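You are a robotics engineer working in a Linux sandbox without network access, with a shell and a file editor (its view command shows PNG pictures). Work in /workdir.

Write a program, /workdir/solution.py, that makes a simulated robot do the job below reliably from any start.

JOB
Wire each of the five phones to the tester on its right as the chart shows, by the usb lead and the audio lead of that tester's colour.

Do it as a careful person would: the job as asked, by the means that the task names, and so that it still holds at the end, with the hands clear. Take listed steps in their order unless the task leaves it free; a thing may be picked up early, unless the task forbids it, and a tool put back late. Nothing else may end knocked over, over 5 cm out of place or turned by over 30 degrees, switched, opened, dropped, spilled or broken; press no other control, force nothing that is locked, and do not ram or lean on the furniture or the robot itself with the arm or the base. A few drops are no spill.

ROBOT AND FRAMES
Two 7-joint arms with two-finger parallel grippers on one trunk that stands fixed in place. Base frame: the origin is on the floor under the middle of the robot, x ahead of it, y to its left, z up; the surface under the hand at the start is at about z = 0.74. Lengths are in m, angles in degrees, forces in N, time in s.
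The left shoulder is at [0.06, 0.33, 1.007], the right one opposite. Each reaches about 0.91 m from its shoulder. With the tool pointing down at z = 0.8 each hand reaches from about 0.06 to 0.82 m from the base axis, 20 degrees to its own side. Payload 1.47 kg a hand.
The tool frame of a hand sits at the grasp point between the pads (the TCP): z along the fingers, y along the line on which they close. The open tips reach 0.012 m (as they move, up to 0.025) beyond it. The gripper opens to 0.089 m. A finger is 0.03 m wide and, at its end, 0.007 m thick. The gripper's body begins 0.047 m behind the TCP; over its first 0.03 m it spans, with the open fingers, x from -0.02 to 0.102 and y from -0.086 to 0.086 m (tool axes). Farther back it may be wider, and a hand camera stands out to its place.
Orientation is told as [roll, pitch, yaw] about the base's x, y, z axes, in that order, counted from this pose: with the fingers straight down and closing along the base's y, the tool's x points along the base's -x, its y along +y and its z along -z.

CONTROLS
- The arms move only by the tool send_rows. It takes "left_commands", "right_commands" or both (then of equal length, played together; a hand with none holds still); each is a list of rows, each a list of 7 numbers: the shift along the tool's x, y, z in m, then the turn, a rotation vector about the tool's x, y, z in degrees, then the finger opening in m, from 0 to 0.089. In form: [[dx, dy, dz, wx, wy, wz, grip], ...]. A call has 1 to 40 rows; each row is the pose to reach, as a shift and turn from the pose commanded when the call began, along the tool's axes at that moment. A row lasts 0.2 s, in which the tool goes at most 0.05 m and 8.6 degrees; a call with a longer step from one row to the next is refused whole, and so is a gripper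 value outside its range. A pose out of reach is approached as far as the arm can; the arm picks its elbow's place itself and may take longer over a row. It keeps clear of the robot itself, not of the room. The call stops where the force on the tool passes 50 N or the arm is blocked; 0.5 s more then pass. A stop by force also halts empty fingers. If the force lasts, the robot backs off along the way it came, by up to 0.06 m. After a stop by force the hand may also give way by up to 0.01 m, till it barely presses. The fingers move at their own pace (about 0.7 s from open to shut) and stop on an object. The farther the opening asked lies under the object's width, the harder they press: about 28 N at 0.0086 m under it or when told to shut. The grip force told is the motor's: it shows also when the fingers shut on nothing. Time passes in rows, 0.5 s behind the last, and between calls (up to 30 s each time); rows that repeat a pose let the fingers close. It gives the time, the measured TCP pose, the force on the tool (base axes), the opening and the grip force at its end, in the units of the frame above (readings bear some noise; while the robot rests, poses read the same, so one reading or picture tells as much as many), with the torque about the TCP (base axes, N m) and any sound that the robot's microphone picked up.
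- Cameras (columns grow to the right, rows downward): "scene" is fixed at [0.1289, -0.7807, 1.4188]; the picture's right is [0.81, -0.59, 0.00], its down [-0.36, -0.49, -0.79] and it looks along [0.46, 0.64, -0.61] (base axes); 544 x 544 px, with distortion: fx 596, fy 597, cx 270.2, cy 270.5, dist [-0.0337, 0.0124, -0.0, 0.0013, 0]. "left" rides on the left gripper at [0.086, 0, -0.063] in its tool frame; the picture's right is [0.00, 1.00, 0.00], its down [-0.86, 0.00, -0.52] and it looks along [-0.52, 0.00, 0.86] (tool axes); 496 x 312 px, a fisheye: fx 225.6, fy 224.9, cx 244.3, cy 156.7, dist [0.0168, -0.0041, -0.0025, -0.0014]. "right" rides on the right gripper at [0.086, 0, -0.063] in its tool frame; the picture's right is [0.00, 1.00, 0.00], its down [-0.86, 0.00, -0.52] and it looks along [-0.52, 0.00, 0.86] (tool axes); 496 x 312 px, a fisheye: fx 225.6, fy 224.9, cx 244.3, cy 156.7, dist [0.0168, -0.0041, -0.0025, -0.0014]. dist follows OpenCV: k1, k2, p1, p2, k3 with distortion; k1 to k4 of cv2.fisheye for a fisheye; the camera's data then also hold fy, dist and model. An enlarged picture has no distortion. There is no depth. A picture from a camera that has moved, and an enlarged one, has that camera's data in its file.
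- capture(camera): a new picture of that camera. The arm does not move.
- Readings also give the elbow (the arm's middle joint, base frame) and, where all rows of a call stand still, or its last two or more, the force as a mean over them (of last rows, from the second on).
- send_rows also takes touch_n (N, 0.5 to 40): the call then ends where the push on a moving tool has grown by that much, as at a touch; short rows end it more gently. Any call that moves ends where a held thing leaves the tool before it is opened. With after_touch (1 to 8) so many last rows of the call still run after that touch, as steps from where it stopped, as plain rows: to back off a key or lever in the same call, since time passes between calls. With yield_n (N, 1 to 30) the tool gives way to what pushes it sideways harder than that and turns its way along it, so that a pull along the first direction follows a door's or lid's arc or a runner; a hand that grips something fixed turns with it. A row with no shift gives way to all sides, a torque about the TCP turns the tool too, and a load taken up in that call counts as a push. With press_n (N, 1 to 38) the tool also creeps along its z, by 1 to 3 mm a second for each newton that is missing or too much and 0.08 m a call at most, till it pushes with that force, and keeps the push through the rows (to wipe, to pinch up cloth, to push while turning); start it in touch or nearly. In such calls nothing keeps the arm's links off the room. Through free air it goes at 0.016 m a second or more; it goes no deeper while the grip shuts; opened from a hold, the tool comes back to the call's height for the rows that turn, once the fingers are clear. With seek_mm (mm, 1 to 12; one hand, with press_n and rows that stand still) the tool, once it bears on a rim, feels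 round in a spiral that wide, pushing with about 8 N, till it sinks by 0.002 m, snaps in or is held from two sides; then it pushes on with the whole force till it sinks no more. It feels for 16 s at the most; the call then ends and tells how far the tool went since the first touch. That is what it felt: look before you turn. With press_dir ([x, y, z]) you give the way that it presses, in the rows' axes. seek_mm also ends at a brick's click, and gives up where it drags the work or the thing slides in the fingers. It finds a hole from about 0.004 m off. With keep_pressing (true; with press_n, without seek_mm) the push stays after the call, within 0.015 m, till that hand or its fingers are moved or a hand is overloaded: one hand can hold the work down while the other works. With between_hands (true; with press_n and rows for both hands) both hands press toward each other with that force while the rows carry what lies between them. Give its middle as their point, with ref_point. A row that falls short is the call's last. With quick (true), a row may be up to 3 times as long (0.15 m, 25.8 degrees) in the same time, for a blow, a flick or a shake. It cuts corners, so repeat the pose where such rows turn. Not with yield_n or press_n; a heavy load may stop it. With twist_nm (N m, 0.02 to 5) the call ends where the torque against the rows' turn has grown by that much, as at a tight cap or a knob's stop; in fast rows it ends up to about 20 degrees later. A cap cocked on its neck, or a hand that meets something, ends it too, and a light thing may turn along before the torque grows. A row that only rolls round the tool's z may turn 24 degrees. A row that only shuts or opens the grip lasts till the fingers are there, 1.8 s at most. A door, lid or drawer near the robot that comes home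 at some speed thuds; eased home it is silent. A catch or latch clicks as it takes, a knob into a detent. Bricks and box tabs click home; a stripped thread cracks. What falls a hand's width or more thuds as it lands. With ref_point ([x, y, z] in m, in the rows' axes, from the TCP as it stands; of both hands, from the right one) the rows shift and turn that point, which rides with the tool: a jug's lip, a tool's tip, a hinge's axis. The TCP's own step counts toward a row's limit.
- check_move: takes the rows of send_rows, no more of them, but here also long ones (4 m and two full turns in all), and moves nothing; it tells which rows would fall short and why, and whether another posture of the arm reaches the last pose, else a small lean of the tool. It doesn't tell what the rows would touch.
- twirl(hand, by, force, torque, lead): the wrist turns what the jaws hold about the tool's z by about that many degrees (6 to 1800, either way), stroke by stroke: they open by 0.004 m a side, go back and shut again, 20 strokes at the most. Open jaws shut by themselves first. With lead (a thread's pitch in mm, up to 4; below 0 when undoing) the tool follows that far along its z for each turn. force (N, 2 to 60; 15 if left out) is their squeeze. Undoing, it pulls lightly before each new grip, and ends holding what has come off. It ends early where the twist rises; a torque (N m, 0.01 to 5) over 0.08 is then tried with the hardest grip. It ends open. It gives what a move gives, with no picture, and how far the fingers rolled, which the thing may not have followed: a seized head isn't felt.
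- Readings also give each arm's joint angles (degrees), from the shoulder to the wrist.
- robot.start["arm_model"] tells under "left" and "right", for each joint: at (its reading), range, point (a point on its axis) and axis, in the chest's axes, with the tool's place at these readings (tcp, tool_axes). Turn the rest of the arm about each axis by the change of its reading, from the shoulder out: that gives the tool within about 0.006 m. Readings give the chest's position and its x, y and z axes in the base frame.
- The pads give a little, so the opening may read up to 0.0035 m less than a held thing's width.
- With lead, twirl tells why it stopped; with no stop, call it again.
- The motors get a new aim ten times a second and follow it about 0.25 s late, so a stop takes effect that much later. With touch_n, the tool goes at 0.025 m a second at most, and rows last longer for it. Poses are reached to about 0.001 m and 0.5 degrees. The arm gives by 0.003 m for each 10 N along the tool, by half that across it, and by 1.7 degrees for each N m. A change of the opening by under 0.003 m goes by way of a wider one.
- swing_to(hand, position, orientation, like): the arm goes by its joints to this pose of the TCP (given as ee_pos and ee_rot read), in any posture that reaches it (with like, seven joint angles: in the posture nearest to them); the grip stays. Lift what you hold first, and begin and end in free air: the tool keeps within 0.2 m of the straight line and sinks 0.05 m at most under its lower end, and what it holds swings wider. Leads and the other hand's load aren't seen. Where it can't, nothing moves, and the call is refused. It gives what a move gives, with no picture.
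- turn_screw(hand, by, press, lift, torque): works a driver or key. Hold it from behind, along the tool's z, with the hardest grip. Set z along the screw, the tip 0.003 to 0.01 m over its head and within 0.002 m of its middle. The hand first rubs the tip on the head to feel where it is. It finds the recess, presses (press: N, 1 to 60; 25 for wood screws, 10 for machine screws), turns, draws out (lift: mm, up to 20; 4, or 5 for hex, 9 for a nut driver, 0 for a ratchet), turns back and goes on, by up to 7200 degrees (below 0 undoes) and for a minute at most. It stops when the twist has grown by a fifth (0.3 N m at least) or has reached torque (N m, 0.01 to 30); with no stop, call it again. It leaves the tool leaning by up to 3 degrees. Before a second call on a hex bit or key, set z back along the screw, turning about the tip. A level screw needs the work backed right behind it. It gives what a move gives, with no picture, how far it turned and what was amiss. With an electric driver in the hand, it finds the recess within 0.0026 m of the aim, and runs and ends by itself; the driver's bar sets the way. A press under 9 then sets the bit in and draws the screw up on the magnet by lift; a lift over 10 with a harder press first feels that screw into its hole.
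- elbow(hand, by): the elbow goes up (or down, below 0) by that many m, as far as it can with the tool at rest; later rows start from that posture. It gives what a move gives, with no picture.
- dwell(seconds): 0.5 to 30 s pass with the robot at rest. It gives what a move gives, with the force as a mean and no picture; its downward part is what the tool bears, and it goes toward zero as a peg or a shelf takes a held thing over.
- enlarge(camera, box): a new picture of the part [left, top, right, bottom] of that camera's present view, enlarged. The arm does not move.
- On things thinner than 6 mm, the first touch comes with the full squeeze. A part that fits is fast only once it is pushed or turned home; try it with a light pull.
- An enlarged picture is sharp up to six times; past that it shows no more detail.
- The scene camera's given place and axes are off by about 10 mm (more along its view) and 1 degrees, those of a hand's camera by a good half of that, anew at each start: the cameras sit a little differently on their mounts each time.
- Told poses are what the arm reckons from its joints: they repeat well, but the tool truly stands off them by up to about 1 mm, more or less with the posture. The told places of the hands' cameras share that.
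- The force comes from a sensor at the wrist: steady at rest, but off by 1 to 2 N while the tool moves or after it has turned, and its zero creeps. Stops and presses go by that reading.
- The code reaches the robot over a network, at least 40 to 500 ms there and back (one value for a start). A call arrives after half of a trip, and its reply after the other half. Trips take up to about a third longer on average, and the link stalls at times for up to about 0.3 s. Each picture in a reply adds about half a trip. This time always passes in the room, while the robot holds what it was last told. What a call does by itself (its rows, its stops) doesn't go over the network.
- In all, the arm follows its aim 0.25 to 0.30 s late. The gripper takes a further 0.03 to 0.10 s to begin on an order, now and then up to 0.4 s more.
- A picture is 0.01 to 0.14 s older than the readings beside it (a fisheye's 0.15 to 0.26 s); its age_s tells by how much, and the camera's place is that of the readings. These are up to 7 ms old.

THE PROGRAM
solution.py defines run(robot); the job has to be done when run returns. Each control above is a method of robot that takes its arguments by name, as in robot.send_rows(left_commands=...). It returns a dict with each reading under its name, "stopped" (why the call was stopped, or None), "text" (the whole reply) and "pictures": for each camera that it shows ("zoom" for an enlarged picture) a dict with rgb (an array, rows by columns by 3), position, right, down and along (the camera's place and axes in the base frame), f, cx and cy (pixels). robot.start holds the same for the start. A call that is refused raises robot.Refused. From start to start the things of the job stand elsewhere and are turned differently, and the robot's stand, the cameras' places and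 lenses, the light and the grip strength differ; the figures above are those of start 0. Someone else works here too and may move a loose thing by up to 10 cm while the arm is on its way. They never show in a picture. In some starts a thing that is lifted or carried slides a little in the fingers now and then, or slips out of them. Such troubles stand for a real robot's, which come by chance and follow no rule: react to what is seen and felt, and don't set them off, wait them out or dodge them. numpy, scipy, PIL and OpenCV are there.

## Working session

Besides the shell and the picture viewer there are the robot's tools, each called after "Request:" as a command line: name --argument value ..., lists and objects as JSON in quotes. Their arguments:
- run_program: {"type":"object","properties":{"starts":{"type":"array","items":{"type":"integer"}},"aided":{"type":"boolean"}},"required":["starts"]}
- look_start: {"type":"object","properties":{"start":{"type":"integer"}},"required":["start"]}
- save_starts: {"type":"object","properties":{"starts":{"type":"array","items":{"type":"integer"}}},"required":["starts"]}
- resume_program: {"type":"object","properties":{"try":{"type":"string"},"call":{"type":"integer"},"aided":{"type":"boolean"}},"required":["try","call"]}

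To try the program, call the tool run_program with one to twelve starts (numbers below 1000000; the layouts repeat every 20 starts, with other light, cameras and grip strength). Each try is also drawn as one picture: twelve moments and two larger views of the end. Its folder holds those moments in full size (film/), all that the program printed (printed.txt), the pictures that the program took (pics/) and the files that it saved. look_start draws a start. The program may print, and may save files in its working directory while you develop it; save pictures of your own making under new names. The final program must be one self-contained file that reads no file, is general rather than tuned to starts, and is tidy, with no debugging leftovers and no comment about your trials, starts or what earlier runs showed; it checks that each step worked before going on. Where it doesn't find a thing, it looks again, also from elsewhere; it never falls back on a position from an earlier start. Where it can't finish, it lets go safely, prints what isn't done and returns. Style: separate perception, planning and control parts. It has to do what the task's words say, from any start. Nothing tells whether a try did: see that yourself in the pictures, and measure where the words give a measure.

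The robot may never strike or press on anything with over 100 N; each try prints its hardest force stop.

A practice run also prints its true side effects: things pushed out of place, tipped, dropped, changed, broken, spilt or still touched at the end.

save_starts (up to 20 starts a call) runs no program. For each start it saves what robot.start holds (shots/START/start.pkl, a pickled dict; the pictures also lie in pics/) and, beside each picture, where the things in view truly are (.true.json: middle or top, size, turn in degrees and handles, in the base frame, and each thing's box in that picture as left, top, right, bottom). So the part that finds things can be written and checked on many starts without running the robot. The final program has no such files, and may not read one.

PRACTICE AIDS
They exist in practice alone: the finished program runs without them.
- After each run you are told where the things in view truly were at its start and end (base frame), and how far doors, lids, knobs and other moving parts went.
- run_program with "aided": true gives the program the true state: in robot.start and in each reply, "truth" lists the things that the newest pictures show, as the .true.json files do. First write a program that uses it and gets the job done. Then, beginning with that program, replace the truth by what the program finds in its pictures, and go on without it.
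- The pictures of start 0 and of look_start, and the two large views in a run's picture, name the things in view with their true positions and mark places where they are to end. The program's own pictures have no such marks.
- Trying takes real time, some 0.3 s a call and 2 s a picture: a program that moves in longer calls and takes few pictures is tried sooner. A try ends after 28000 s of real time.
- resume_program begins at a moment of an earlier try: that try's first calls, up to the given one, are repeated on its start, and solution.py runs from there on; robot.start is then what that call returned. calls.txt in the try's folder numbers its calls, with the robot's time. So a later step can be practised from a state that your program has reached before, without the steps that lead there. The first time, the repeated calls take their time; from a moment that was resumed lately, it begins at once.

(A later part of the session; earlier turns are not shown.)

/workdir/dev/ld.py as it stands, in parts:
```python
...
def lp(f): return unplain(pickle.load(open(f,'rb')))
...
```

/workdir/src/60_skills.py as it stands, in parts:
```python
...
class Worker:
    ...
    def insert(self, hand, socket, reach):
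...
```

```bash
cd /workdir; cut -c1-260 runs/010_start0/log.txt | head -220
```

```text
    l 2.1 7 [400.0 250.0 290.0 0.0 -15.0 0.0] err [-0.1 -0.2 -0.0 0.0 0.0 0.2] F [ 0.2  0.3 -0.2] w 88.9 j7 -157  
    r 2.1 7 [400.0 -250.0 290.0 0.0 -15.0 0.0] err [0.4 0.3 0.6 0.0 0.2 0.2] F [-0.3  0.3 -0.6] w 88.9 j7 -134  
    l 5.9 8 [-170.0 158.0 170.0 0.0 -10.0 0.0] err [-0.3 0.1 0.0 0.0 -0.2 -0.1] F [0.1 0.3 0. ] w 88.9 j7 -142  
    r 5.9 8 [-170.0 -158.0 170.0 0.0 -10.0 0.0] err [0.2 -0.1 0.0 0.0 -0.4 0.2] F [ 0.2  0.2 -0.5] w 88.9 j7 -130  
    l 8.8 7 [-67.6 176.1 70.0 0.0 -5.0 -15.0] err [0.1 -0.1 -0.3 0.0 0.2 0.1] F [-0.4  0.5 -0.1] w 88.9 j7 -172  
    r 8.8 7 [-67.6 -176.1 70.0 0.0 -5.0 15.0] err [0.5 -0.3 -0.3 0.2 0.2 -0.2] F [-0.4  0.1 -0.6] w 88.9 j7 -155  
    l 12.4 11 [-49.5 108.5 70.0 0.0 -5.0 45.0] err [0.1 -0.5 0.4 0.0 0.1 -0.1] F [ 0.3 -1.5  0.1] w 88.9 j7 -104  
    r 12.4 11 [-49.5 -108.5 70.0 0.0 -5.0 -45.0] err [0.5 0.0 0.6 -0.1 0.0 0.0] F [ 0.5 -0.2  0.7] w 88.9 j7 -90  
    l 15.8 10 [-70.0 158.0 70.0 18.0 -10.0 0.0] err [0.1 -0.6 0.1 0.0 -0.1 0.0] F [-0.3  0.8  0.4] w 88.9 j7 -130  
    r 15.8 10 [-70.0 -158.0 70.0 -18.0 -10.0 0.0] err [0.1 0.3 0.6 -0.1 -0.1 -0.1] F [ 0.1 -0.5 -1.2] w 88.9 j7 -120  
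    l 18.8 8 [-70.0 158.0 70.0 -18.0 -10.0 0.0] err [-0.3 0.1 -0.6 0.0 0.2 0.1] F [ 0.  -0.1 -0.7] w 88.9 j7 -174  
    r 18.8 8 [-70.0 -158.0 70.0 18.0 -10.0 0.0] err [0.5 -0.7 0.1 0.1 0.0 0.0] F [ 0.1  1.  -0.6] w 88.9 j7 -157  
    l 21.8 7 [-70.0 158.0 70.0 0.0 -32.0 0.0] err [0.7 0.1 -0.1 0.0 0.1 0.1] F [ 0.   0.9 -0.2] w 88.9 j7 -88  
    r 21.8 7 [-70.0 -158.0 70.0 0.0 -32.0 0.0] err [-0.0 0.4 0.7 0.1 0.1 -0.1] F [ 0.2  0.1 -2.1] w 88.9 j7 -86  
    l 24.8 8 [-70.0 316.0 60.0 0.0 0.0 0.0] err [0.1 0.1 0.0 -0.1 0.2 0.0] F [ 0.  -0.2  0. ] w 88.9 j7 -173  
    r 24.8 8 [-70.0 -316.0 60.0 0.0 0.0 0.0] err [-0.0 0.1 0.2 0.1 -0.1 0.1] F [-0.1  0.2 -0.2] w 88.9 j7 -168  
    l 27.8 8 [-70.0 126.4 60.0 0.0 0.0 0.0] err [0.1 -0.5 -0.3 -0.1 0.2 -0.1] F [0.  0.3 0.1] w 88.9 j7 -150  
    r 27.8 8 [-70.0 -126.4 60.0 0.0 0.0 0.0] err [0.1 -0.2 -0.4 0.1 -0.1 0.1] F [ 0.1 -0.2  0. ] w 88.9 j7 -141  
cal1 {'left': (Frame(origin=array([ 0.6013, -0.0424,  0.7408]), yaw=np.float64(0.0011670202858349039)), array([ 0.0009, -0.0016, -0.0025, -0.0119,  0.0102, -0.012 ])), 'right': (Frame(origin=array([ 0.6015, -0.0422,  0.739 ]), yaw=np.float64(0.0011670202858349
    l 38.3 10 [-140.0 240.0 280.0 0.0 15.0 0.0] err [-0.0 0.1 0.4 0.0 -0.3 0.1] F [ 0.4 -0.4  0. ] w 88.9 j7 -164  
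    r 38.3 10 [-140.0 -240.0 280.0 0.0 15.0 0.0] err [0.4 0.1 0.3 0.0 -0.3 0.2] F [-0.3 -0.2  1.2] w 88.9 j7 -176  
saved survey 1 wall 80
    l 43.2 10 [-75.0 235.0 7.0 0.0 0.0 0.0] err [0.2 -0.5 0.1 -0.1 0.2 0.2] F [ 0.1 -0.3  0. ] w 4.7 j7 -161  
    l 46.2 20 [-75.0 235.0 -12.0 0.0 0.0 0.0] err [0.2 -0.3 10.1 -0.1 0.2 0.2] F [0.4 0.2 0.3] w 4.7 j7 -161 stopped in row 11 (left hand): the force on the tool changed by as much as was asked; the commanded pose now lies on the row's line, as far along as th
    l 47.6 3 [-75.0 235.0 75.0 0.0 0.0 0.0] err [-1.1 0.5 0.4 0.2 -0.2 -0.3] F [ 0.1  0.1 -0.1] w 4.7 j7 -162  
    r 50.6 11 [-50.0 -165.0 7.0 0.0 0.0 0.0] err [0.9 0.1 0.5 -0.1 -0.3 0.3] F [-0.6  0.2 -0.2] w 6.1 j7 -140  
    l 50.6 11 [-140.0 300.0 280.0 0.0 15.0 0.0] err [-1.0 -0.2 -0.2 0.2 -0.2 -0.4] F [ 0.3 -0.4  0.1] w 4.7 j7 -172  
    r 53.9 20 [-50.0 -165.0 -12.0 0.0 0.0 0.0] err [1.8 0.5 10.6 -0.1 -0.2 0.2] F [0.8 0.3 0.6] w 6.1 j7 -139 stopped in row 13 (right hand): the force on the tool changed by as much as was asked; the commanded pose now lies on the row's line, as far along as 
    r 55.2 3 [-50.0 -165.0 75.0 0.0 0.0 0.0] err [-1.3 0.1 -0.4 0.2 -0.2 -0.2] F [0.3 0.3 0.3] w 6.1 j7 -145  
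cal2 {'left': np.float64(0.7389001980009108), 'right': np.float64(0.7376001980009107)} {'left': (Frame(origin=array([ 0.6012, -0.0424,  0.7393]), yaw=np.float64(0.0013420481658053905)), array([ 0.001 , -0.0027, -0.0018, -0.0116,  0.0099, -0.0121])), 'right': (
saved cal 1 wall 102
    l 61.5 9 [-140.0 240.0 280.0 0.0 15.0 0.0] err [-1.9 -0.0 -0.2 0.1 -0.2 -0.4] F [ 0.1 -0.1 -0.1] w 88.9 j7 -164  
    r 61.5 9 [-140.0 -240.0 280.0 0.0 15.0 0.0] err [-0.4 -0.3 -0.8 0.0 0.1 -0.1] F [ 0.8 -0.4  0.6] w 88.6 j7 -175  
saved survey 2 wall 114
offers [(0.5, 'Relay', ('red', 'usb')), (2.4, 'Relay', ('green', 'usb')), (5.0, 'Relay', ('purple', 'usb')), (5.5, 'Relay', ('yellow', 'usb')), (6.4, 'Relay', ('purple', 'audio')), (6.6, 'Relay', ('red', 'audio')), (7.7, 'Relay', ('blue', 'usb')), (10.0, 'Rela
    l 69.1 14 [-299.5 141.5 75.0 0.0 0.0 85.9] err [136.2 85.1 176.6 0.2 13.0 -74.5] F [ 0.5 -0.5  0.4] w 59.8 j7 -153  
    r 69.1 14 [-140.0 -300.0 280.0 0.0 15.0 0.0] err [-1.4 46.8 -0.4 -0.4 -0.3 -0.7] F [ 0.4 -0.6  0.8] w 88.6 j7 -175  
    l 70.1 13 [-299.5 141.5 75.0 0.0 0.0 85.9] err [129.2 80.9 167.7 0.2 12.2 -70.8] F [ 0.3 -0.9  0.3] w 59.8 j7 -149  
    r 70.1 13 [-140.0 -300.0 280.0 0.0 15.0 0.0] err [-2.5 43.6 -0.4 -0.8 0.0 -0.8] F [ 0.7 -0.2  1. ] w 88.6 j7 -176  
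    l 71.0 12 [-299.5 141.5 75.0 0.0 0.0 85.9] err [122.4 75.8 158.6 -0.1 11.4 -67.2] F [ 0.6 -1.   0.1] w 59.8 j7 -146  
    r 71.0 12 [-140.0 -300.0 280.0 0.0 15.0 0.0] err [-2.6 40.0 -0.2 -0.8 0.0 -1.3] F [ 0.6 -0.1  1. ] w 88.6 j7 -176  
SETBACK the hand did not get to its place
    l 73.0 6 [-140.0 240.0 280.0 0.0 15.0 0.0] err [0.3 1.1 -0.5 -0.1 0.0 0.2] F [ 0.1 -0.2  0.1] w 88.9 j7 -164  
    r 73.0 6 [-140.0 -240.0 280.0 0.0 15.0 0.0] err [-0.6 -0.0 -0.2 -0.1 0.1 -0.2] F [ 0.3 -0.7  0.6] w 88.6 j7 -174  
saved survey 3 wall 136
offers [(2.4, 'Relay', ('green', 'usb')), (3.8, 'Relay', ('red', 'usb')), (4.8, 'Relay', ('purple', 'usb')), (5.7, 'Relay', ('yellow', 'usb')), (6.4, 'Relay', ('purple', 'audio')), (6.4, 'Relay', ('red', 'audio')), (8.5, 'Relay', ('blue', 'usb')), (10.0, 'Rela
    r 82.8 16 [-265.1 -120.1 75.0 0.0 0.0 -96.6] err [-0.5 -0.7 -0.4 0.0 -0.2 0.1] F [ 1.2 -0.8  2. ] w 59.8 j7 -84  
    l 82.8 16 [-140.0 309.9 280.0 0.0 15.0 0.0] err [-0.5 0.7 0.2 -0.1 0.0 0.2] F [ 0.2 -0.3 -0.1] w 88.9 j7 -172  
saved close 1 wall 150
relay green usb 40 81 grasp (-265.1,-120.1) 83 open 16.1 shift (1.0,2.0) landing (-55.0,65.9)
    r 85.8 9 [-264.1 -118.1 0.3 0.0 0.0 -96.6] err [-0.3 0.1 1.4 0.0 0.0 0.2] F [-1.5 -1.3  7.5] w 16.6 j7 -82  
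    r 87.8 2 [-264.1 -118.1 0.3 0.0 0.0 -96.6] err [-0.2 -0.1 0.9 -0.1 0.0 -0.3] F [-0.4 -1.2  8.6] w 2.5 j7 -81  
    r 92.5 20 [-36.0 65.9 225.0 0.0 0.0 -90.0] err [-0.4 -0.1 -1.2 0.0 -0.1 -0.3] F [ 1.4 -1.2  0.8] w 2.5 j7 -72  
    r 96.7 17 [-211.0 65.9 12.0 0.0 0.0 -90.0] err [-0.4 -0.9 -0.6 0.0 -0.1 -0.2] F [ 1.  -1.1  1.7] w 2.5 j7 -72  
    r 98.7 5 [-211.0 65.9 75.0 0.0 0.0 -90.0] err [-0.4 -0.3 -0.6 0.0 0.0 -0.2] F [ 1.  -0.6  1.8] w 11.5 j7 -66  
    l 102.5 15 [-140.0 240.0 280.0 0.0 15.0 0.0] err [-0.0 0.9 -0.3 0.1 0.1 0.3] F [ 0.1 -0.1  0. ] w 88.9 j7 -164  
    r 102.5 15 [-140.0 -240.0 280.0 0.0 15.0 0.0] err [-0.3 -0.0 -0.2 -0.1 0.1 -0.2] F [ 0.6 -0.1  1.2] w 88.9 j7 -146  
saved survey 4 wall 201
offers [(3.8, 'Relay', ('red', 'usb')), (4.9, 'Relay', ('purple', 'usb')), (6.4, 'Relay', ('purple', 'audio')), (6.6, 'Relay', ('red', 'audio')), (6.7, 'Relay', ('blue', 'usb')), (6.9, 'Relay', ('green', 'usb')), (6.9, 'Relay', ('yellow', 'usb')), (8.9, 'Relay
    l 111.5 14 [-299.8 142.7 75.0 0.0 0.0 83.2] err [0.3 1.0 -0.5 0.0 -0.2 0.2] F [ 1.3 -2.5  0.4] w 59.8 j7 -63  
    r 111.5 14 [-140.0 -300.0 280.0 0.0 15.0 0.0] err [-0.7 0.2 0.5 -0.1 0.1 -0.2] F [ 0.4 -0.3  0.8] w 88.9 j7 -152  
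saved close 2 wall 212
relay red usb 40 81 grasp (-299.8,142.7) 83 open 16.1 shift (1.5,-0.5) landing (-55.0,315.9)
    l 114.5 9 [-298.3 142.2 0.3 0.0 0.0 83.2] err [-0.3 0.5 -0.0 -0.1 -0.2 0.2] F [ 1.2 -2.4  0.4] w 15.8 j7 -52  
    l 115.8 2 [-298.3 142.2 0.3 0.0 0.0 83.2] err [-0.4 0.4 0.1 -0.1 -0.2 0.2] F [ 1.1 -2.6  0.4] w 2.5 j7 -52  
    l 120.6 20 [-36.0 315.9 225.0 0.0 0.0 90.0] err [-0.4 1.3 0.2 0.2 -0.1 0.1] F [ 0.8 -2.4 -0.5] w 2.5 j7 -82  
    l 124.8 17 [-211.0 315.9 12.0 0.0 0.0 90.0] err [-0.7 1.2 -0.1 0.2 -0.1 0.1] F [ 1.4 -2.8  0.4] w 2.5 j7 -81  
    l 126.7 5 [-211.0 315.9 75.0 0.0 0.0 90.0] err [-0.7 1.0 -0.1 0.1 -0.1 0.1] F [ 1.3 -2.6  0.4] w 12.2 j7 -85  
    l 130.5 15 [-140.0 240.0 280.0 0.0 15.0 0.0] err [0.3 1.1 -0.6 0.0 0.0 0.1] F [ 0.2 -0.4  0.2] w 88.9 j7 -164  
    r 130.5 15 [-140.0 -240.0 280.0 0.0 15.0 0.0] err [-0.4 -0.5 0.3 -0.1 0.1 -0.2] F [0.7 0.2 1.4] w 88.9 j7 -146  
saved survey 5 wall 259
offers [(-20.0, 'PlugIn', 'green usb lead into the tester'), (-17.0, 'PlugIn', 'red usb lead into the tester'), (4.9, 'Relay', ('purple', 'usb')), (6.4, 'Relay', ('purple', 'audio')), (6.4, 'Relay', ('red', 'audio')), (6.7, 'Relay', ('blue', 'usb')), (8.9, 'Re
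    r 140.8 12 [-63.2 33.4 75.0 0.0 0.0 7.3] err [-0.4 -0.2 -0.8 -0.1 0.1 0.1] F [0.6 0.3 0.1] w 60.1 j7 -123  
    l 140.8 12 [-140.0 450.0 280.0 0.0 15.0 0.0] err [-0.9 0.8 -0.0 0.0 0.0 0.1] F [ 0.1 -0.3  0.1] w 88.9 j7 -145  
saved close 3 wall 272
close green usb lead into the tester was (-58.3,34.0) 7 [('(-57.1,34.0)', 8, '27.2x15.6 m0.10')]
    r 143.8 9 [-61.4 33.4 0.3 0.0 0.0 7.8] err [-0.7 -0.9 -0.6 -0.2 0.1 0.1] F [ 0.7 -0.1  0.4] w 24.8 j7 -121  
    r 145.1 2 [-61.4 33.4 0.3 0.0 0.0 7.8] err [-0.8 -0.9 -0.7 -0.1 0.1 0.1] F [ 0.4 -0.2  0.5] w 15.8 j7 -121  
    r 148.0 10 [-63.9 -26.5 31.6 0.0 0.0 0.0] err [-0.1 -0.7 -0.6 0.0 0.2 -0.2] F [0.4 0.1 0.3] w 15.8 j7 -118  
saved held 1 wall 285
held green usb lead into the tester reach [18.9 0.0 4.2] plug (0.0,0.3) front (1.0,0.1) yaw -0.7 27.9x15.7 m0.15 mouth [0.0 0.1 -0.4]
    r 152.8 18 [-12.9 -26.7 31.6 0.0 0.0 0.0] err [-5.2 -0.0 -0.2 -0.1 0.5 0.1] F [-9.1 -2.2  3.6] w 15.8 j7 -123  snap
push True [0.8 -0.0 -0.2 -0.1 0.5 0.1]
    r 155.2 5 [-12.9 -26.7 75.0 0.0 0.0 0.0] err [-0.1 0.2 -0.5 0.0 -0.2 0.1] F [ 0.2  0.  -0.3] w 20.9 j7 -124  
    r 157.4 7 [-66.1 113.5 75.0 0.0 0.0 0.1] err [0.2 -1.0 -0.7 -0.2 -0.1 -0.0] F [ 0.6  0.2 -0.1] w 60.1 j7 -109  
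    l 157.4 7 [-140.0 450.0 280.0 0.0 15.0 0.0] err [-0.9 0.8 0.2 0.0 0.0 0.1] F [ 0.4 -0.2  0.2] w 88.9 j7 -144  
saved close 4 wall 306
close green usb lead into the phone was (-59.4,113.6) 0 [('(-59.7,162.2)', 10, '22.5x8.7 m0.12'), ('(-56.0,111.2)', 20, '23.3x11.5 m0.09')]
    r 160.6 10 [-62.0 109.0 0.3 0.0 0.0 12.0] err [-0.9 -1.4 -1.0 -0.2 0.0 -0.1] F [-0.1  0.  -0.1] w 24.8 j7 -120  
    r 161.9 2 [-62.0 109.0 0.3 0.0 0.0 12.0] err [-0.8 -1.3 -0.7 -0.2 0.0 -0.1] F [0.  0.1 0.7] w 12.2 j7 -120  
    r 164.9 11 [-64.2 32.3 31.6 0.0 0.0 0.0] err [-0.4 -0.4 -0.5 -0.1 0.1 0.2] F [ 0.4  0.1 -0.5] w 12.2 j7 -110  
saved held 2 wall 324
held green usb lead into the phone reach [19.2 0.0 4.2] plug (0.6,-0.0) front (1.0,-0.2) yaw -0.7 23.4x11.9 m0.22 mouth [0.0 0.3 -0.7]
    r 169.8 17 [-13.2 32.6 31.6 0.0 0.0 0.0] err [-6.9 -0.2 0.3 -0.1 0.1 0.1] F [-2.3 -0.7  2.6] w 12.2 j7 -116 stopped in row 17 (right hand): the force on the tool changed by as much as was asked; the commanded pose now lies on the row's line, as far along a
push True [-0.9 -0.2 0.3 -0.1 0.1 0.1]
    r 171.7 5 [-20.1 32.4 75.0 -0.1 0.1 0.1] err [-0.2 -0.6 -1.1 0.1 0.1 -0.1] F [ 0.2  0.  -0.3] w 17.6 j7 -117  
    l 174.9 12 [-140.0 240.0 280.0 0.0 15.0 0.0] err [-0.2 0.6 0.2 0.0 0.0 0.1] F [0.3 0.1 0.5] w 88.9 j7 -124  
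    r 174.9 12 [-140.0 -240.0 280.0 0.0 15.0 0.0] err [-0.6 -0.3 -1.2 0.0 0.0 -0.2] F [-0.4  0.   0.9] w 88.9 j7 -136  
saved survey 6 wall 350
offers [(-17.0, 'PlugIn', 'red usb lead into the tester'), (4.9, 'Relay', ('purple', 'usb')), (5.2, 'Relay', ('blue', 'usb')), (6.4, 'Relay', ('purple', 'audio')), (6.5, 'Relay', ('yellow', 'usb')), (6.6, 'Relay', ('red', 'audio')), (8.9, 'Relay', ('blue', 'au
    l 181.9 9 [-57.4 284.1 75.0 0.0 0.0 3.5] err [-0.3 1.0 0.5 0.0 0.0 0.1] F [0.5 0.2 0.2] w 60.1 j7 -122  
saved close 5 wall 362
close red usb lead into the tester was (-52.9,284.4) 3 [('(-52.6,284.0)', 3, '27.7x16.1 m0.10')]
    l 184.9 9 [-56.7 283.8 0.3 0.0 0.0 3.0] err [-0.3 1.1 -0.1 0.0 0.1 0.1] F [0.3 0.1 0.2] w 24.8 j7 -121  
    l 186.3 2 [-56.7 283.8 0.3 0.0 0.0 3.0] err [-0.2 1.2 0.2 0.0 0.1 0.1] F [0.3 0.2 0.6] w 15.8 j7 -121  
    l 188.5 7 [-63.2 289.5 32.5 0.0 0.0 0.0] err [-0.6 0.9 0.6 0.1 -0.1 0.2] F [0.5 0.2 0.1] w 15.8 j7 -124  
saved held 3 wall 375
held red usb lead into the tester reach [18.2 0.0 3.3] plug (-0.6,0.0) front (0.7,0.2) yaw 0.6 28.5x16.9 m0.15 mouth [0.0 0.1 0.0]
    l 193.2 18 [-12.2 289.6 32.5 0.0 0.0 0.0] err [-4.6 0.0 -0.1 0.1 0.4 -0.1] F [-9.5  0.3  2.5] w 15.8 j7 -129  snap
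push True [1.4 0.0 -0.1 0.1 0.4 -0.1]
    l 195.7 5 [-12.2 289.6 75.0 0.0 0.0 0.0] err [-0.6 1.5 0.4 -0.2 0.0 -0.1] F [0.2 0.2 0. ] w 20.9 j7 -130  
    l 197.7 6 [-68.1 366.3 75.0 0.0 0.0 -1.2] err [-0.9 0.3 0.1 -0.1 -0.2 0.0] F [-0.1  0.1 -0.1] w 60.1 j7 -135  
saved close 6 wall 398
close red usb lead into the phone was (-61.7,366.2) -1 [('(-59.5,368.3)', -5, '23.6x12.6 m0.09')]
    l 200.7 9 [-65.7 368.8 0.3 0.0 0.0 -4.6] err [-0.9 0.6 0.4 -0.1 0.0 0.1] F [ 0.1  0.1 -0.2] w 20.9 j7 -137  
    l 202.0 2 [-65.7 368.8 0.3 0.0 0.0 -4.6] err [-0.9 0.6 0.5 -0.1 -0.1 0.1] F [ 0.   0.2 -0.1] w 12.2 j7 -137  
    l 204.4 8 [-63.9 348.3 32.8 0.0 0.0 0.0] err [-0.4 1.2 0.5 0.1 0.0 0.3] F [ 0.1 -0.2  0. ] w 12.2 j7 -131  
saved held 4 wall 410
held red usb lead into the phone reach [18.9 0.0 3.0] plug (-0.3,-0.3) front (0.4,-0.2) yaw 0.4 23.9x13.0 m0.15 mouth [0.0 0.0 0.0]
    l 209.0 17 [-12.9 348.6 32.8 0.0 0.0 0.0] err [-5.4 0.1 0.4 0.2 0.6 0.1] F [-11.6   0.3   3.7] w 12.2 j7 -134  snap
push True [0.6 0.1 0.4 0.2 0.6 0.1]
    l 211.4 5 [-12.9 348.6 75.0 0.0 0.0 0.0] err [-0.9 1.3 -0.0 -0.1 0.2 0.2] F [ 0.3 -0.1 -0.3] w 17.6 j7 -136  
    l 214.2 10 [-140.0 240.0 280.0 0.0 15.0 0.0] err [-0.7 0.5 0.1 -0.2 0.0 0.2] F [-0.3 -0.2 -0.2] w 88.6 j7 -125  
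    r 214.2 10 [-140.0 -240.0 280.0 0.0 15.0 0.0] err [-0.5 -0.1 -1.2 0.0 0.0 -0.2] F [-0.2  0.2  0.8] w 88.9 j7 -136  
saved survey 7 wall 432
offers [(1.0, 'Relay', ('red', 'audio')), (4.9, 'Relay', ('purple', 'usb')), (5.1, 'Relay', ('yellow', 'usb')), (5.1, 'Relay', ('blue', 'usb')), (6.4, 'Relay', ('purple', 'audio')), (8.9, 'Relay', ('blue', 'audio')), (13.4, 'Relay', ('green', 'audio')), (13.7,
    l 222.9 17 [-327.8 188.9 75.0 0.0 0.0 103.4] err [-0.4 -0.0 -0.3 0.0 -0.1 0.1] F [ 1.4 -3.1  0.1] w 59.8 j7 -6  
saved close 7 wall 443
relay red audio 40 81 grasp (-327.8,188.9) 103 open 16.0 shift (1.0,-1.0) landing (-60.0,280.0)
    l 225.9 9 [-326.8 187.9 0.3 0.0 0.0 103.4] err [0.1 1.0 0.6 -0.1 -0.1 0.1] F [ 1.  -3.1  0.2] w 15.8 j7 -9  
    l 227.2 2 [-326.8 187.9 0.3 0.0 0.0 103.4] err [0.1 0.8 0.7 -0.1 0.0 0.1] F [ 1.1 -3.2  0.2] w 0.4 j7 -8  
SETBACK the fingers did not get just one cable
    l 229.2 5 [-326.8 187.9 75.0 0.0 0.0 103.4] err [-0.2 0.7 0.3 -0.1 0.1 0.1] F [ 1.5 -3.   0.2] w 7.2 j7 -6  
    l 233.4 17 [-140.0 240.0 280.0 0.0 15.0 0.0] err [-0.8 0.7 0.5 -0.2 0.0 0.1] F [-0.2 -0.4 -0.1] w 88.9 j7 -125  
    r 233.4 17 [-140.0 -240.0 280.0 0.0 15.0 0.0] err [-0.5 -0.2 -1.1 0.0 0.0 -0.2] F [0.4 0.  0.4] w 88.9 j7 -136  
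saved survey 8 wall 466
offers [(4.9, 'Relay', ('purple', 'usb')), (5.1, 'Relay', ('blue', 'usb')), (5.3, 'Relay', ('yellow', 'usb')), (5.4, 'Relay', ('red', 'audio')), (6.4, 'Relay', ('purple', 'audio')), (8.9, 'Relay', ('blue', 'audio')), (13.5, 'Relay', ('green', 'audio')), (13.6,
    r 241.3 12 [-308.2 -360.0 75.0 0.0 0.0 -67.5] err [-0.8 0.9 -1.5 0.2 -0.1 -0.3] F [ 0.9 -0.5  1.7] w 60.1 j7 -83  
saved close 8 wall 480
relay purple usb 39 80 grasp (-308.2,-360.0) 113 open 15.8 shift (2.0,1.0) landing (-55.0,-346.1)
    r 244.3 9 [-306.2 -359.0 0.3 0.0 0.0 -67.5] err [-0.2 0.4 0.7 0.2 0.0 -0.2] F [-0.1 -0.8  7.2] w 15.5 j7 -78  
    r 245.6 2 [-306.2 -359.0 0.3 0.0 0.0 -67.5] err [0.1 0.5 0.2 0.5 -0.1 -0.2] F [2.7 0.  6.4] w 2.5 j7 -78  
    r 250.0 18 [-36.0 -346.1 227.0 0.0 0.0 -90.0] err [-0.4 -0.7 -0.5 0.0 -0.1 -0.2] F [ 1.1 -0.5  1.9] w 2.5 j7 -68  
    r 254.2 17 [-213.0 -346.1 12.0 0.0 0.0 -90.0] err [-0.8 0.1 -1.1 0.0 0.0 0.0] F [ 0.8 -0.8  1.6] w 2.5 j7 -55  
    r 256.2 5 [-213.0 -346.1 75.0 0.0 0.0 -90.0] err [-0.8 -0.1 -0.5 0.1 0.0 0.0] F [ 0.8 -0.5  2.1] w 11.5 j7 -59  
    l 260.0 15 [-140.0 240.0 280.0 0.0 15.0 0.0] err [-1.0 1.0 0.5 -0.2 0.0 0.2] F [ 0.1 -0.3 -0.1] w 88.9 j7 -125  
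    r 260.0 15 [-140.0 -240.0 280.0 0.0 15.0 0.0] err [-0.8 0.7 -1.2 0.1 -0.3 -0.2] F [0.  0.  0.9] w 88.9 j7 -137  
saved survey 9 wall 533
offers [(-20.0, 'PlugIn', 'purple usb lead into the phone'), (5.3, 'Relay', ('yellow', 'usb')), (5.4, 'Relay', ('red', 'audio')), (5.7, 'Relay', ('blue', 'usb')), (6.7, 'Relay', ('purple', 'audio')), (10.3, 'Relay', ('blue', 'audio')), (13.7, 'Relay', ('yellow
    r 267.2 9 [-72.0 -300.7 75.0 0.0 0.0 -3.3] err [-0.8 -0.2 -1.1 -0.1 0.1 -0.1] F [ 0.4  0.1 -0.1] w 60.1 j7 -134  
saved close 9 wall 544
close purple usb lead into the phone was (-65.6,-301.1) -3 [('(-64.4,-300.3)', -3, '23.8x12.2 m0.11')]
    r 270.2 9 [-70.5 -300.0 0.3 0.0 0.0 -2.9] err [-0.7 -0.1 -0.3 -0.1 0.1 0.0] F [ 0.3 -0.3  2. ] w 20.9 j7 -132  
    r 271.5 2 [-70.5 -300.0 0.3 0.0 0.0 -2.9] err [-0.6 0.3 -0.3 0.0 0.1 0.0] F [0.6 1.1 2.3] w 12.2 j7 -132  
    r 273.7 7 [-63.6 -283.7 32.0 0.0 0.0 0.0] err [-0.4 -0.6 -0.9 0.0 -0.2 -0.1] F [0.1 0.6 0. ] w 12.2 j7 -135  
saved held 5 wall 556
held purple usb lead into the phone reach [18.6 0.0 3.8] plug (0.2,-0.2) front (0.9,-0.5) yaw -1.7 24.1x12.8 m0.17 mouth False
    r 278.3 17 [-12.6 -283.7 32.0 0.0 0.0 0.0] err [-5.9 0.3 -0.3 -0.1 0.5 0.0] F [-13.   -0.6   5.5] w 12.2 j7 -138  snap
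push True [0.1 0.3 -0.3 -0.1 0.5 0.0]
    r 280.7 5 [-12.6 -283.7 75.0 0.0 0.0 0.0] err [-0.5 -0.9 -0.9 0.1 -0.2 -0.1] F [0.  0.1 0. ] w 17.6 j7 -140  
    r 282.6 6 [-63.2 -379.2 75.0 0.0 0.0 5.6] err [-0.7 -0.5 -1.1 0.0 0.1 -0.3] F [ 0.4 -0.3 -0.2] w 59.8 j7 -153  
saved close 10 wall 576
close purple usb lead into the tester was (-58.3,-378.7) 6 [('(-56.2,-376.6)', -2, '27.4x16.0 m0.11')]
    r 285.7 9 [-60.5 -376.4 0.3 0.0 0.0 -2.2] err [-0.7 -0.6 -0.7 0.0 0.2 -0.0] F [ 0.2 -1.   1.6] w 24.5 j7 -143  
    r 287.1 2 [-60.5 -376.4 0.3 0.0 0.0 -2.2] err [-0.7 -0.5 -0.6 0.0 0.2 -0.0] F [ 0.3 -0.3  0.3] w 15.8 j7 -143  
    r 289.4 8 [-63.7 -342.5 31.7 0.0 0.0 0.0] err [-1.0 -0.4 -0.6 -0.2 0.0 -0.1] F [ 0.3 -0.3  0.3] w 15.8 j7 -142  
saved held 6 wall 590
held purple usb lead into the tester reach [18.7 0.0 4.1] plug (-0.2,0.2) front (0.8,0.0) yaw -0.6 28.0x16.3 m0.16 mouth [0.0 0.8 -0.4]
    r 294.3 18 [-12.7 -341.9 31.7 0.0 0.0 0.0] err [-5.5 -0.1 -0.4 -0.2 0.6 0.0] F [-12.   -0.5   4.4] w 15.8 j7 -145  snap
push True [0.5 -0.1 -0.4 -0.2 0.6 0.0]
    r 296.5 5 [-12.7 -341.9 75.0 0.0 0.0 0.0] err [-0.5 -0.4 -0.2 -0.1 -0.1 0.0] F [ 0.   0.1 -0.3] w 20.9 j7 -146  
    l 299.2 10 [-140.0 240.0 280.0 0.0 15.0 0.0] err [-1.1 0.9 0.5 -0.2 0.0 0.2] F [-0.4 -0.4 -0.2] w 88.9 j7 -125  
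    r 299.2 10 [-140.0 -240.0 280.0 0.0 15.0 0.0] err [-1.0 0.1 -1.3 0.1 -0.1 -0.1] F [-0.4  0.2  0.6] w 88.9 j7 -138  
saved survey 10 wall 613
```

View /workdir/start0/pics/000_scene.png

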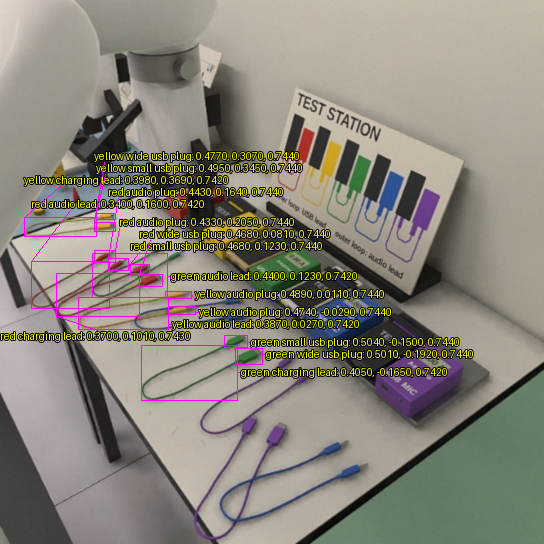

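```bash
cd /workdir; ls runs runs/010_start0 runs/010_start0/pics | head -120; sed -n 28,45p runs/010_start0/calls.txt | cut -c1-600; grep -rn "width" runs/00[2-8]*/printed.txt | cut -c1-200 | head -30
```

```text
runs:
002_start0
003_start0
004_start0
005_start0
006_start0
007_start0
008_start0
009_start11
009_start19
009_start2
009_start7
010_start0

runs/010_start0:
cal01.pkl
calls.txt
close01.pkl
close02.pkl
close03.pkl
close04.pkl
close05.pkl
close06.pkl
close07.pkl
close08.pkl
close09.pkl
close10.pkl
film
film.png
held01.pkl
held02.pkl
held03.pkl
held04.pkl
held05.pkl
held06.pkl
log.txt
pics
printed.txt
solution.py
survey01.pkl
survey02.pkl
survey03.pkl
survey04.pkl
survey05.pkl
survey06.pkl
survey07.pkl
survey08.pkl
survey09.pkl
survey10.pkl

runs/010_start0/pics:
000_left.json
000_left.png
000_right.json
000_right.png
000_scene.json
000_scene.png
002_left.json
002_left.png
003_right.json
003_right.png
006_zoom.json
006_zoom.png
007_zoom.json
007_zoom.png
009_zoom.json
009_zoom.png
010_zoom.json
010_zoom.png
013_zoom.json
013_zoom.png
014_zoom.json
014_zoom.png
016_zoom.json
016_zoom.png
017_zoom.json
017_zoom.png
020_zoom.json
020_zoom.png
021_zoom.json
021_zoom.png
023_zoom.json
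023_zoom.png
024_zoom.json
024_zoom.png
027_zoom.json
027_zoom.png
028_zoom.json
028_zoom.png
030_zoom.json
030_zoom.png
031_zoom.json
031_zoom.png
034_zoom.json
034_zoom.png
035_zoom.json
035_zoom.png
036_zoom.json
036_zoom.png
037_zoom.json
037_zoom.png
048_zoom.json
048_zoom.png
049_zoom.json
049_zoom.png
050_zoom.json
050_zoom.png
051_zoom.json
051_zoom.png
057_zoom.json
057_zoom.png
058_zoom.json
058_zoom.png
059_zoom.json
059_zoom.png
060_zoom.json
060_zoom.png
064_zoom.json
064_zoom.png
073_zoom.json
28 38.3 s send_rows
29 38.5 s enlarge
30 38.8 s enlarge
31 39.1 s enlarge
32 39.4 s enlarge
33 43.2 s send_rows
34 46.2 s send_rows
35 47.6 s send_rows
36 50.6 s send_rows
37 53.9 s send_rows
38 55.2 s send_rows
39 61.5 s send_rows
40 61.7 s enlarge
41 62.0 s enlarge
42 62.3 s enlarge
43 62.6 s enlarge
44 69.1 s send_rows
45 70.1 s send_rows
runs/002_start0/printed.txt:3:move 1.0923740863800049 ['stopped', 'text', 'time', 'left_ee_pos', 'left_ee_rot', 'left_contact_force', 'left_mean force', 'left_moment', 'left_grip_width', 'left_finger_
runs/002_start0/printed.txt:10:left_grip_width: 0.0889
runs/002_start0/printed.txt:19:right_grip_width: 0.0889
runs/002_start0/printed.txt:26:move 1.2447433471679688 ['stopped', 'text', 'time', 'left_ee_pos', 'left_ee_rot', 'left_contact_force', 'left_mean force', 'left_moment', 'left_grip_width', 'left_finger
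runs/002_start0/printed.txt:33:left_grip_width: 0.0889
runs/002_start0/printed.txt:42:right_grip_width: 0.0889
runs/002_start0/printed.txt:57:move 0.9387025833129883 ['stopped', 'text', 'time', 'left_ee_pos', 'left_ee_rot', 'left_contact_force', 'left_mean force', 'left_moment', 'left_grip_width', 'left_finger
runs/002_start0/printed.txt:64:left_grip_width: 0.0889
runs/002_start0/printed.txt:73:right_grip_width: 0.0889
runs/002_start0/printed.txt:84:move 0.93052077293396 ['stopped', 'text', 'time', 'left_ee_pos', 'left_ee_rot', 'left_contact_force', 'left_mean force', 'left_moment', 'left_grip_width', 'left_finger_f
runs/002_start0/printed.txt:91:left_grip_width: 0.0889
runs/002_start0/printed.txt:100:right_grip_width: 0.0889
```

```bash
cd /workdir; grep -n -i "cable\|w0\.00\| w " runs/00[3-8]*/printed.txt | cut -c1-220 | head -40; cat dev/e5.py | head -40; cat > dev/showclose.py <<'E'
import sys; sys.path.insert(0,'dev')
from ld import *
run=sys.argv[1]; ims=[]
for n in sys.argv[2:]:
    d=lp(f'runs/{run}/{n}.pkl'); v=d[0]
    if isinstance(v,list): ims+= [x.rgb for x in v]
    else: ims.append(v.rgb)
h=max(i.shape[0] for i in ims)
cv2.imwrite('tmp/a.png',np.hstack([np.pad(i,((0,h-i.shape[0]),(0,4),(0,0))) for i in ims])[:,:,::-1]); print([i.shape for i in ims])
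E
python3 dev/showclose.py 010_start0 close07 close02
```

```text
def run(robot):
    x=X(robot); h='right'; c=np.array([5.5e-03,-1.9e-03,-4.0e-03,-1.5e-03,6.2e-03,8.4e-03])
    def look():
        r=x.cap('scene',[100,250,400,520])
        for t in x.truth:
            if 'green' in t['name'] and 'usb' in t['name']: print('   ',t['name'],t['centre'],t.get('yaw'),t.get('tilt'),t.get('foot_top_z'))
    x.move('left',[0.45,0.35,1.0],[0,0,0])
    x.move(h,[0.42,-0.16,0.92],[0,15,0])
    d=x.cap(h,[134,0,354,220])['pictures']['zoom']
    im=rect(d,[0.40,-0.12,0.7415],[0,-5e-4,0],[-5e-4,0,0],160,200,c).astype(int)
    m=(im[...,1]-np.maximum(im[...,0],im[...,2]))>20
    v,u=np.nonzero(m); k=v>v.max()-6
    p=np.array([0.40-v[k].mean()*5e-4,-0.12-u[k].mean()*5e-4,0]); print(p)
    x.move(h,p+[0,0,0.80],[0,0,-90],g=0.012)
    x.move(h,p+[0,0,0.7667],step=0.01)
    x.cap(h,[184,180,304,300])
    x.move(h,g=0.0,hold=3,tag='grip')
    x.cap(h,[184,180,304,300])
    x.move(h,d=[0,0,0.1],step=0.02); look()
    x.move(h,d=[0,0,0.11],step=0.02); look()
    x.move(h,[0.575,-0.04,0.98],step=0.02,hold=5); look()
    x.move(h,[0.575,-0.04,0.94],step=0.01); look()
    L=0.175
    for a in (15,30,45,60,75,90):
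        a=np.radians(a)
        x.move(h,[0.585-L*np.sin(a),-0.04,0.77+L*np.cos(a)],step=0.02,hold=0); look()
    x.move(h,g=0.012,hold=2); x.move(h,d=[0,0,0.1]); look()
    x.move(h,[0.47,-0.04,0.92],[0,15,0],g=0.089)
    x.cap(h,[134,0,354,220])
[(496, 496, 3), (496, 496, 3)]
```

View /workdir/tmp/a.png

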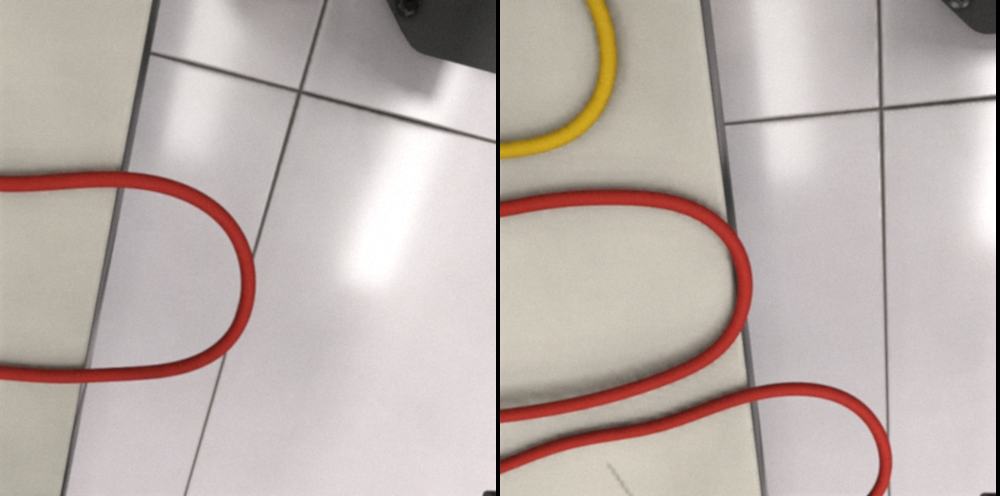

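```bash
cd /workdir; cat dev/xlib.py; for r in 003 004 005 006 007 008; do echo == $r; grep -i "grip" runs/${r}_start0/printed.txt | cut -c1-200 | head -8; done
```

```text
import numpy as np, pickle, time, os, json
from scipy.spatial.transform import Rotation as Rot
R0=np.diag([-1.,1,-1])
def rot(e): return Rot.from_euler('xyz',e,degrees=True).as_matrix()@R0
class X:
    def __init__(s,robot):
        s.r=robot; s.st=robot.start; s.cmd={}; s.g={}
        for h in('left','right'): s.sync(h); s.g[h]=min(0.089,s.st[h+'_grip_width'])
        s.truth=robot.start.get('truth')
    def sync(s,h): s.cmd[h]=(np.array(s.st[h+'_ee_pos']),rot(s.st[h+'_ee_rot']))
    def show(s,h,tag=''):
        t=s.st
        print(tag,'t',t['time'],h,t[h+'_ee_pos'],t[h+'_ee_rot'],'F',t.get(h+'_mean force',t[h+'_contact_force']),'M',t[h+'_moment'],'g',t[h+'_grip_width'],t[h+'_finger_force'],'j7',t[h+'_joint angles'][-1],'stop',t['stopped'],
          [ (k,v) for k,v in t.items() if not k.startswith(('left_','right_','chest')) and k not in('text','truth','pictures','time','stopped') and 'allow' not in k])
    def move(s,h,p=None,e=None,g=None,step=0.04,hold=2,d=None,tag='',**kw):
        p0,Rr=s.cmd[h]
        p=p0 if p is None else np.array(p,float)
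        if d is not None: p=p+np.array(d)
        R1=Rr if e is None else rot(e)
        if g is not None: s.g[h]=g
        dd=Rr.T@(p-p0); w=Rot.from_matrix(Rr.T@R1).as_rotvec(degrees=True)
        n=int(max(np.linalg.norm(dd)/step,np.linalg.norm(w)/7))+1
        rows=[[*map(float,dd*k/n),*map(float,w*k/n),s.g[h]] for k in range(1,n+1)]
        rows+=[rows[-1]]*hold
        s.st=s.r.send_rows(**{h+'_commands':rows},**kw)
        if 'truth' in s.st: s.truth=s.st['truth']
        s.cmd[h]=(p,R1)
        if s.st['stopped'] or 'press_n' in kw: s.sync(h)
        s.show(h,tag)
    def cap(s,h,box=None):
        r=s.r.capture(camera=h) if box is None else s.r.enlarge(camera=h,box=box)
        if 'truth' in r: s.truth=r['truth']
        return r
== 003
== 004
grip t 9.4 right [0.4933, -0.1913, 0.767] [0.1, -0.1, -2.8] F [-0.26, 0.14, 0.07] M [-0.01, -0.03, -0.01] g 0.0158 27.9 j7 -175.7 stop None []
== 005
grip t 14.4 left [0.4693, 0.3107, 0.7671] [0.0, 0.2, -25.8] F [-0.48, 0.93, -0.17] M [-0.16, -0.1, 0.0] g 0.0158 27.2 j7 -165.8 stop None []
== 006
grip t 12.4 right [0.3369, -0.1616, 0.7668] [0.2, 0.1, -89.9] F [1.28, -0.64, 2.97] M [0.04, 0.13, 0.0] g 0.0011 27.3 j7 -56.4 stop None []
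== 007
== 008
```

```bash
cd /workdir; for d in runs/009_* runs/010_*; do echo $d; ls -l --time-style=full-iso $d | awk '{print $7,$9}' | head -8; ls -l --time-style=full-iso $d/pics | awk '{print $7,$9}' | sed -n '2p;$p'; tail -2 $d/printed.txt | cut -c1-200; tail -1 $d/calls.txt; done; nproc; free -g
```

```text
runs/009_start11
 
00:00:00.000000000 calls.txt
05:21:49.461229335 film
00:00:00.000000000 film.png
05:21:41.657229335 pics
05:21:42.613229335 printed.txt
05:21:33.926448413 solution.py
00:00:00.000000000 000_left.json
00:00:00.000000000 003_right.png
                        ^^^^^^^^^^^^
AttributeError: 'NoneType' object has no attribute 'to_base'
3 2.2 s capture
runs/009_start19
 
00:00:00.000000000 calls.txt
05:22:39.161229335 data.pkl
05:22:46.685229335 film
00:00:00.000000000 film.png
05:22:28.046651295 pics
05:22:39.161229335 printed.txt
05:21:34.003321160 solution.py
00:00:00.000000000 000_left.json
00:00:00.000000000 037_zoom.png
{'stopped': None, 'text': 'left hand would fall short: row 10, 11, 12, 13, 14, 15, 16, 17, 18, 19 (row 10: joint 7 at its end (1 is at the shoulder); short by 0.0 m and 8.0 degrees; another posture of
.....
39 50.8 s send_rows
runs/009_start2
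 
00:00:00.000000000 calls.txt
05:22:30.737229335 data.pkl
05:22:37.577229335 film
00:00:00.000000000 film.png
05:22:22.151328372 pics
05:22:30.737229335 printed.txt
05:21:33.917437861 solution.py
00:00:00.000000000 000_left.json
00:00:00.000000000 035_zoom.png
{'stopped': None, 'text': 'left hand would fall short: row 9, 10, 11, 12, 13, 14, 15, 16, 17, 18, 19 (row 9: joint 7 at its end (1 is at the shoulder); short by 0.001 m and 8.0 degrees; another postur
.....
39 33.0 s send_rows
runs/009_start7
 
00:00:00.000000000 calls.txt
05:22:29.249229335 data.pkl
05:22:36.125229335 film
00:00:00.000000000 film.png
05:22:19.908547683 pics
05:22:29.249229335 printed.txt
05:21:32.095214149 solution.py
00:00:00.000000000 000_left.json
00:00:00.000000000 036_zoom.png
{'stopped': None, 'text': 'left hand would fall short: row 11, 12, 13, 14, 15, 16, 17, 18, 19 (row 11: joint 7 at its end (1 is at the shoulder); short by 0.002 m and 9.0 degrees; another posture of t
.....
39 35.4 s send_rows
runs/010_start0
 
05:44:52.673229335 cal01.pkl
00:00:00.000000000 calls.txt
05:45:40.257229335 close01.pkl
05:46:42.893927423 close02.pkl
05:47:42.285229335 close03.pkl
05:48:16.288633644 close04.pkl
05:49:12.530611499 close05.pkl
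00:00:00.000000000 000_left.json
00:00:00.000000000 189_zoom.png
6 seated wall 614
160 300.4 s enlarge
2
               total        used        free      shared  buff/cache   available
Mem:               3           0           3           0           0           3
Swap:              0           0           0
```

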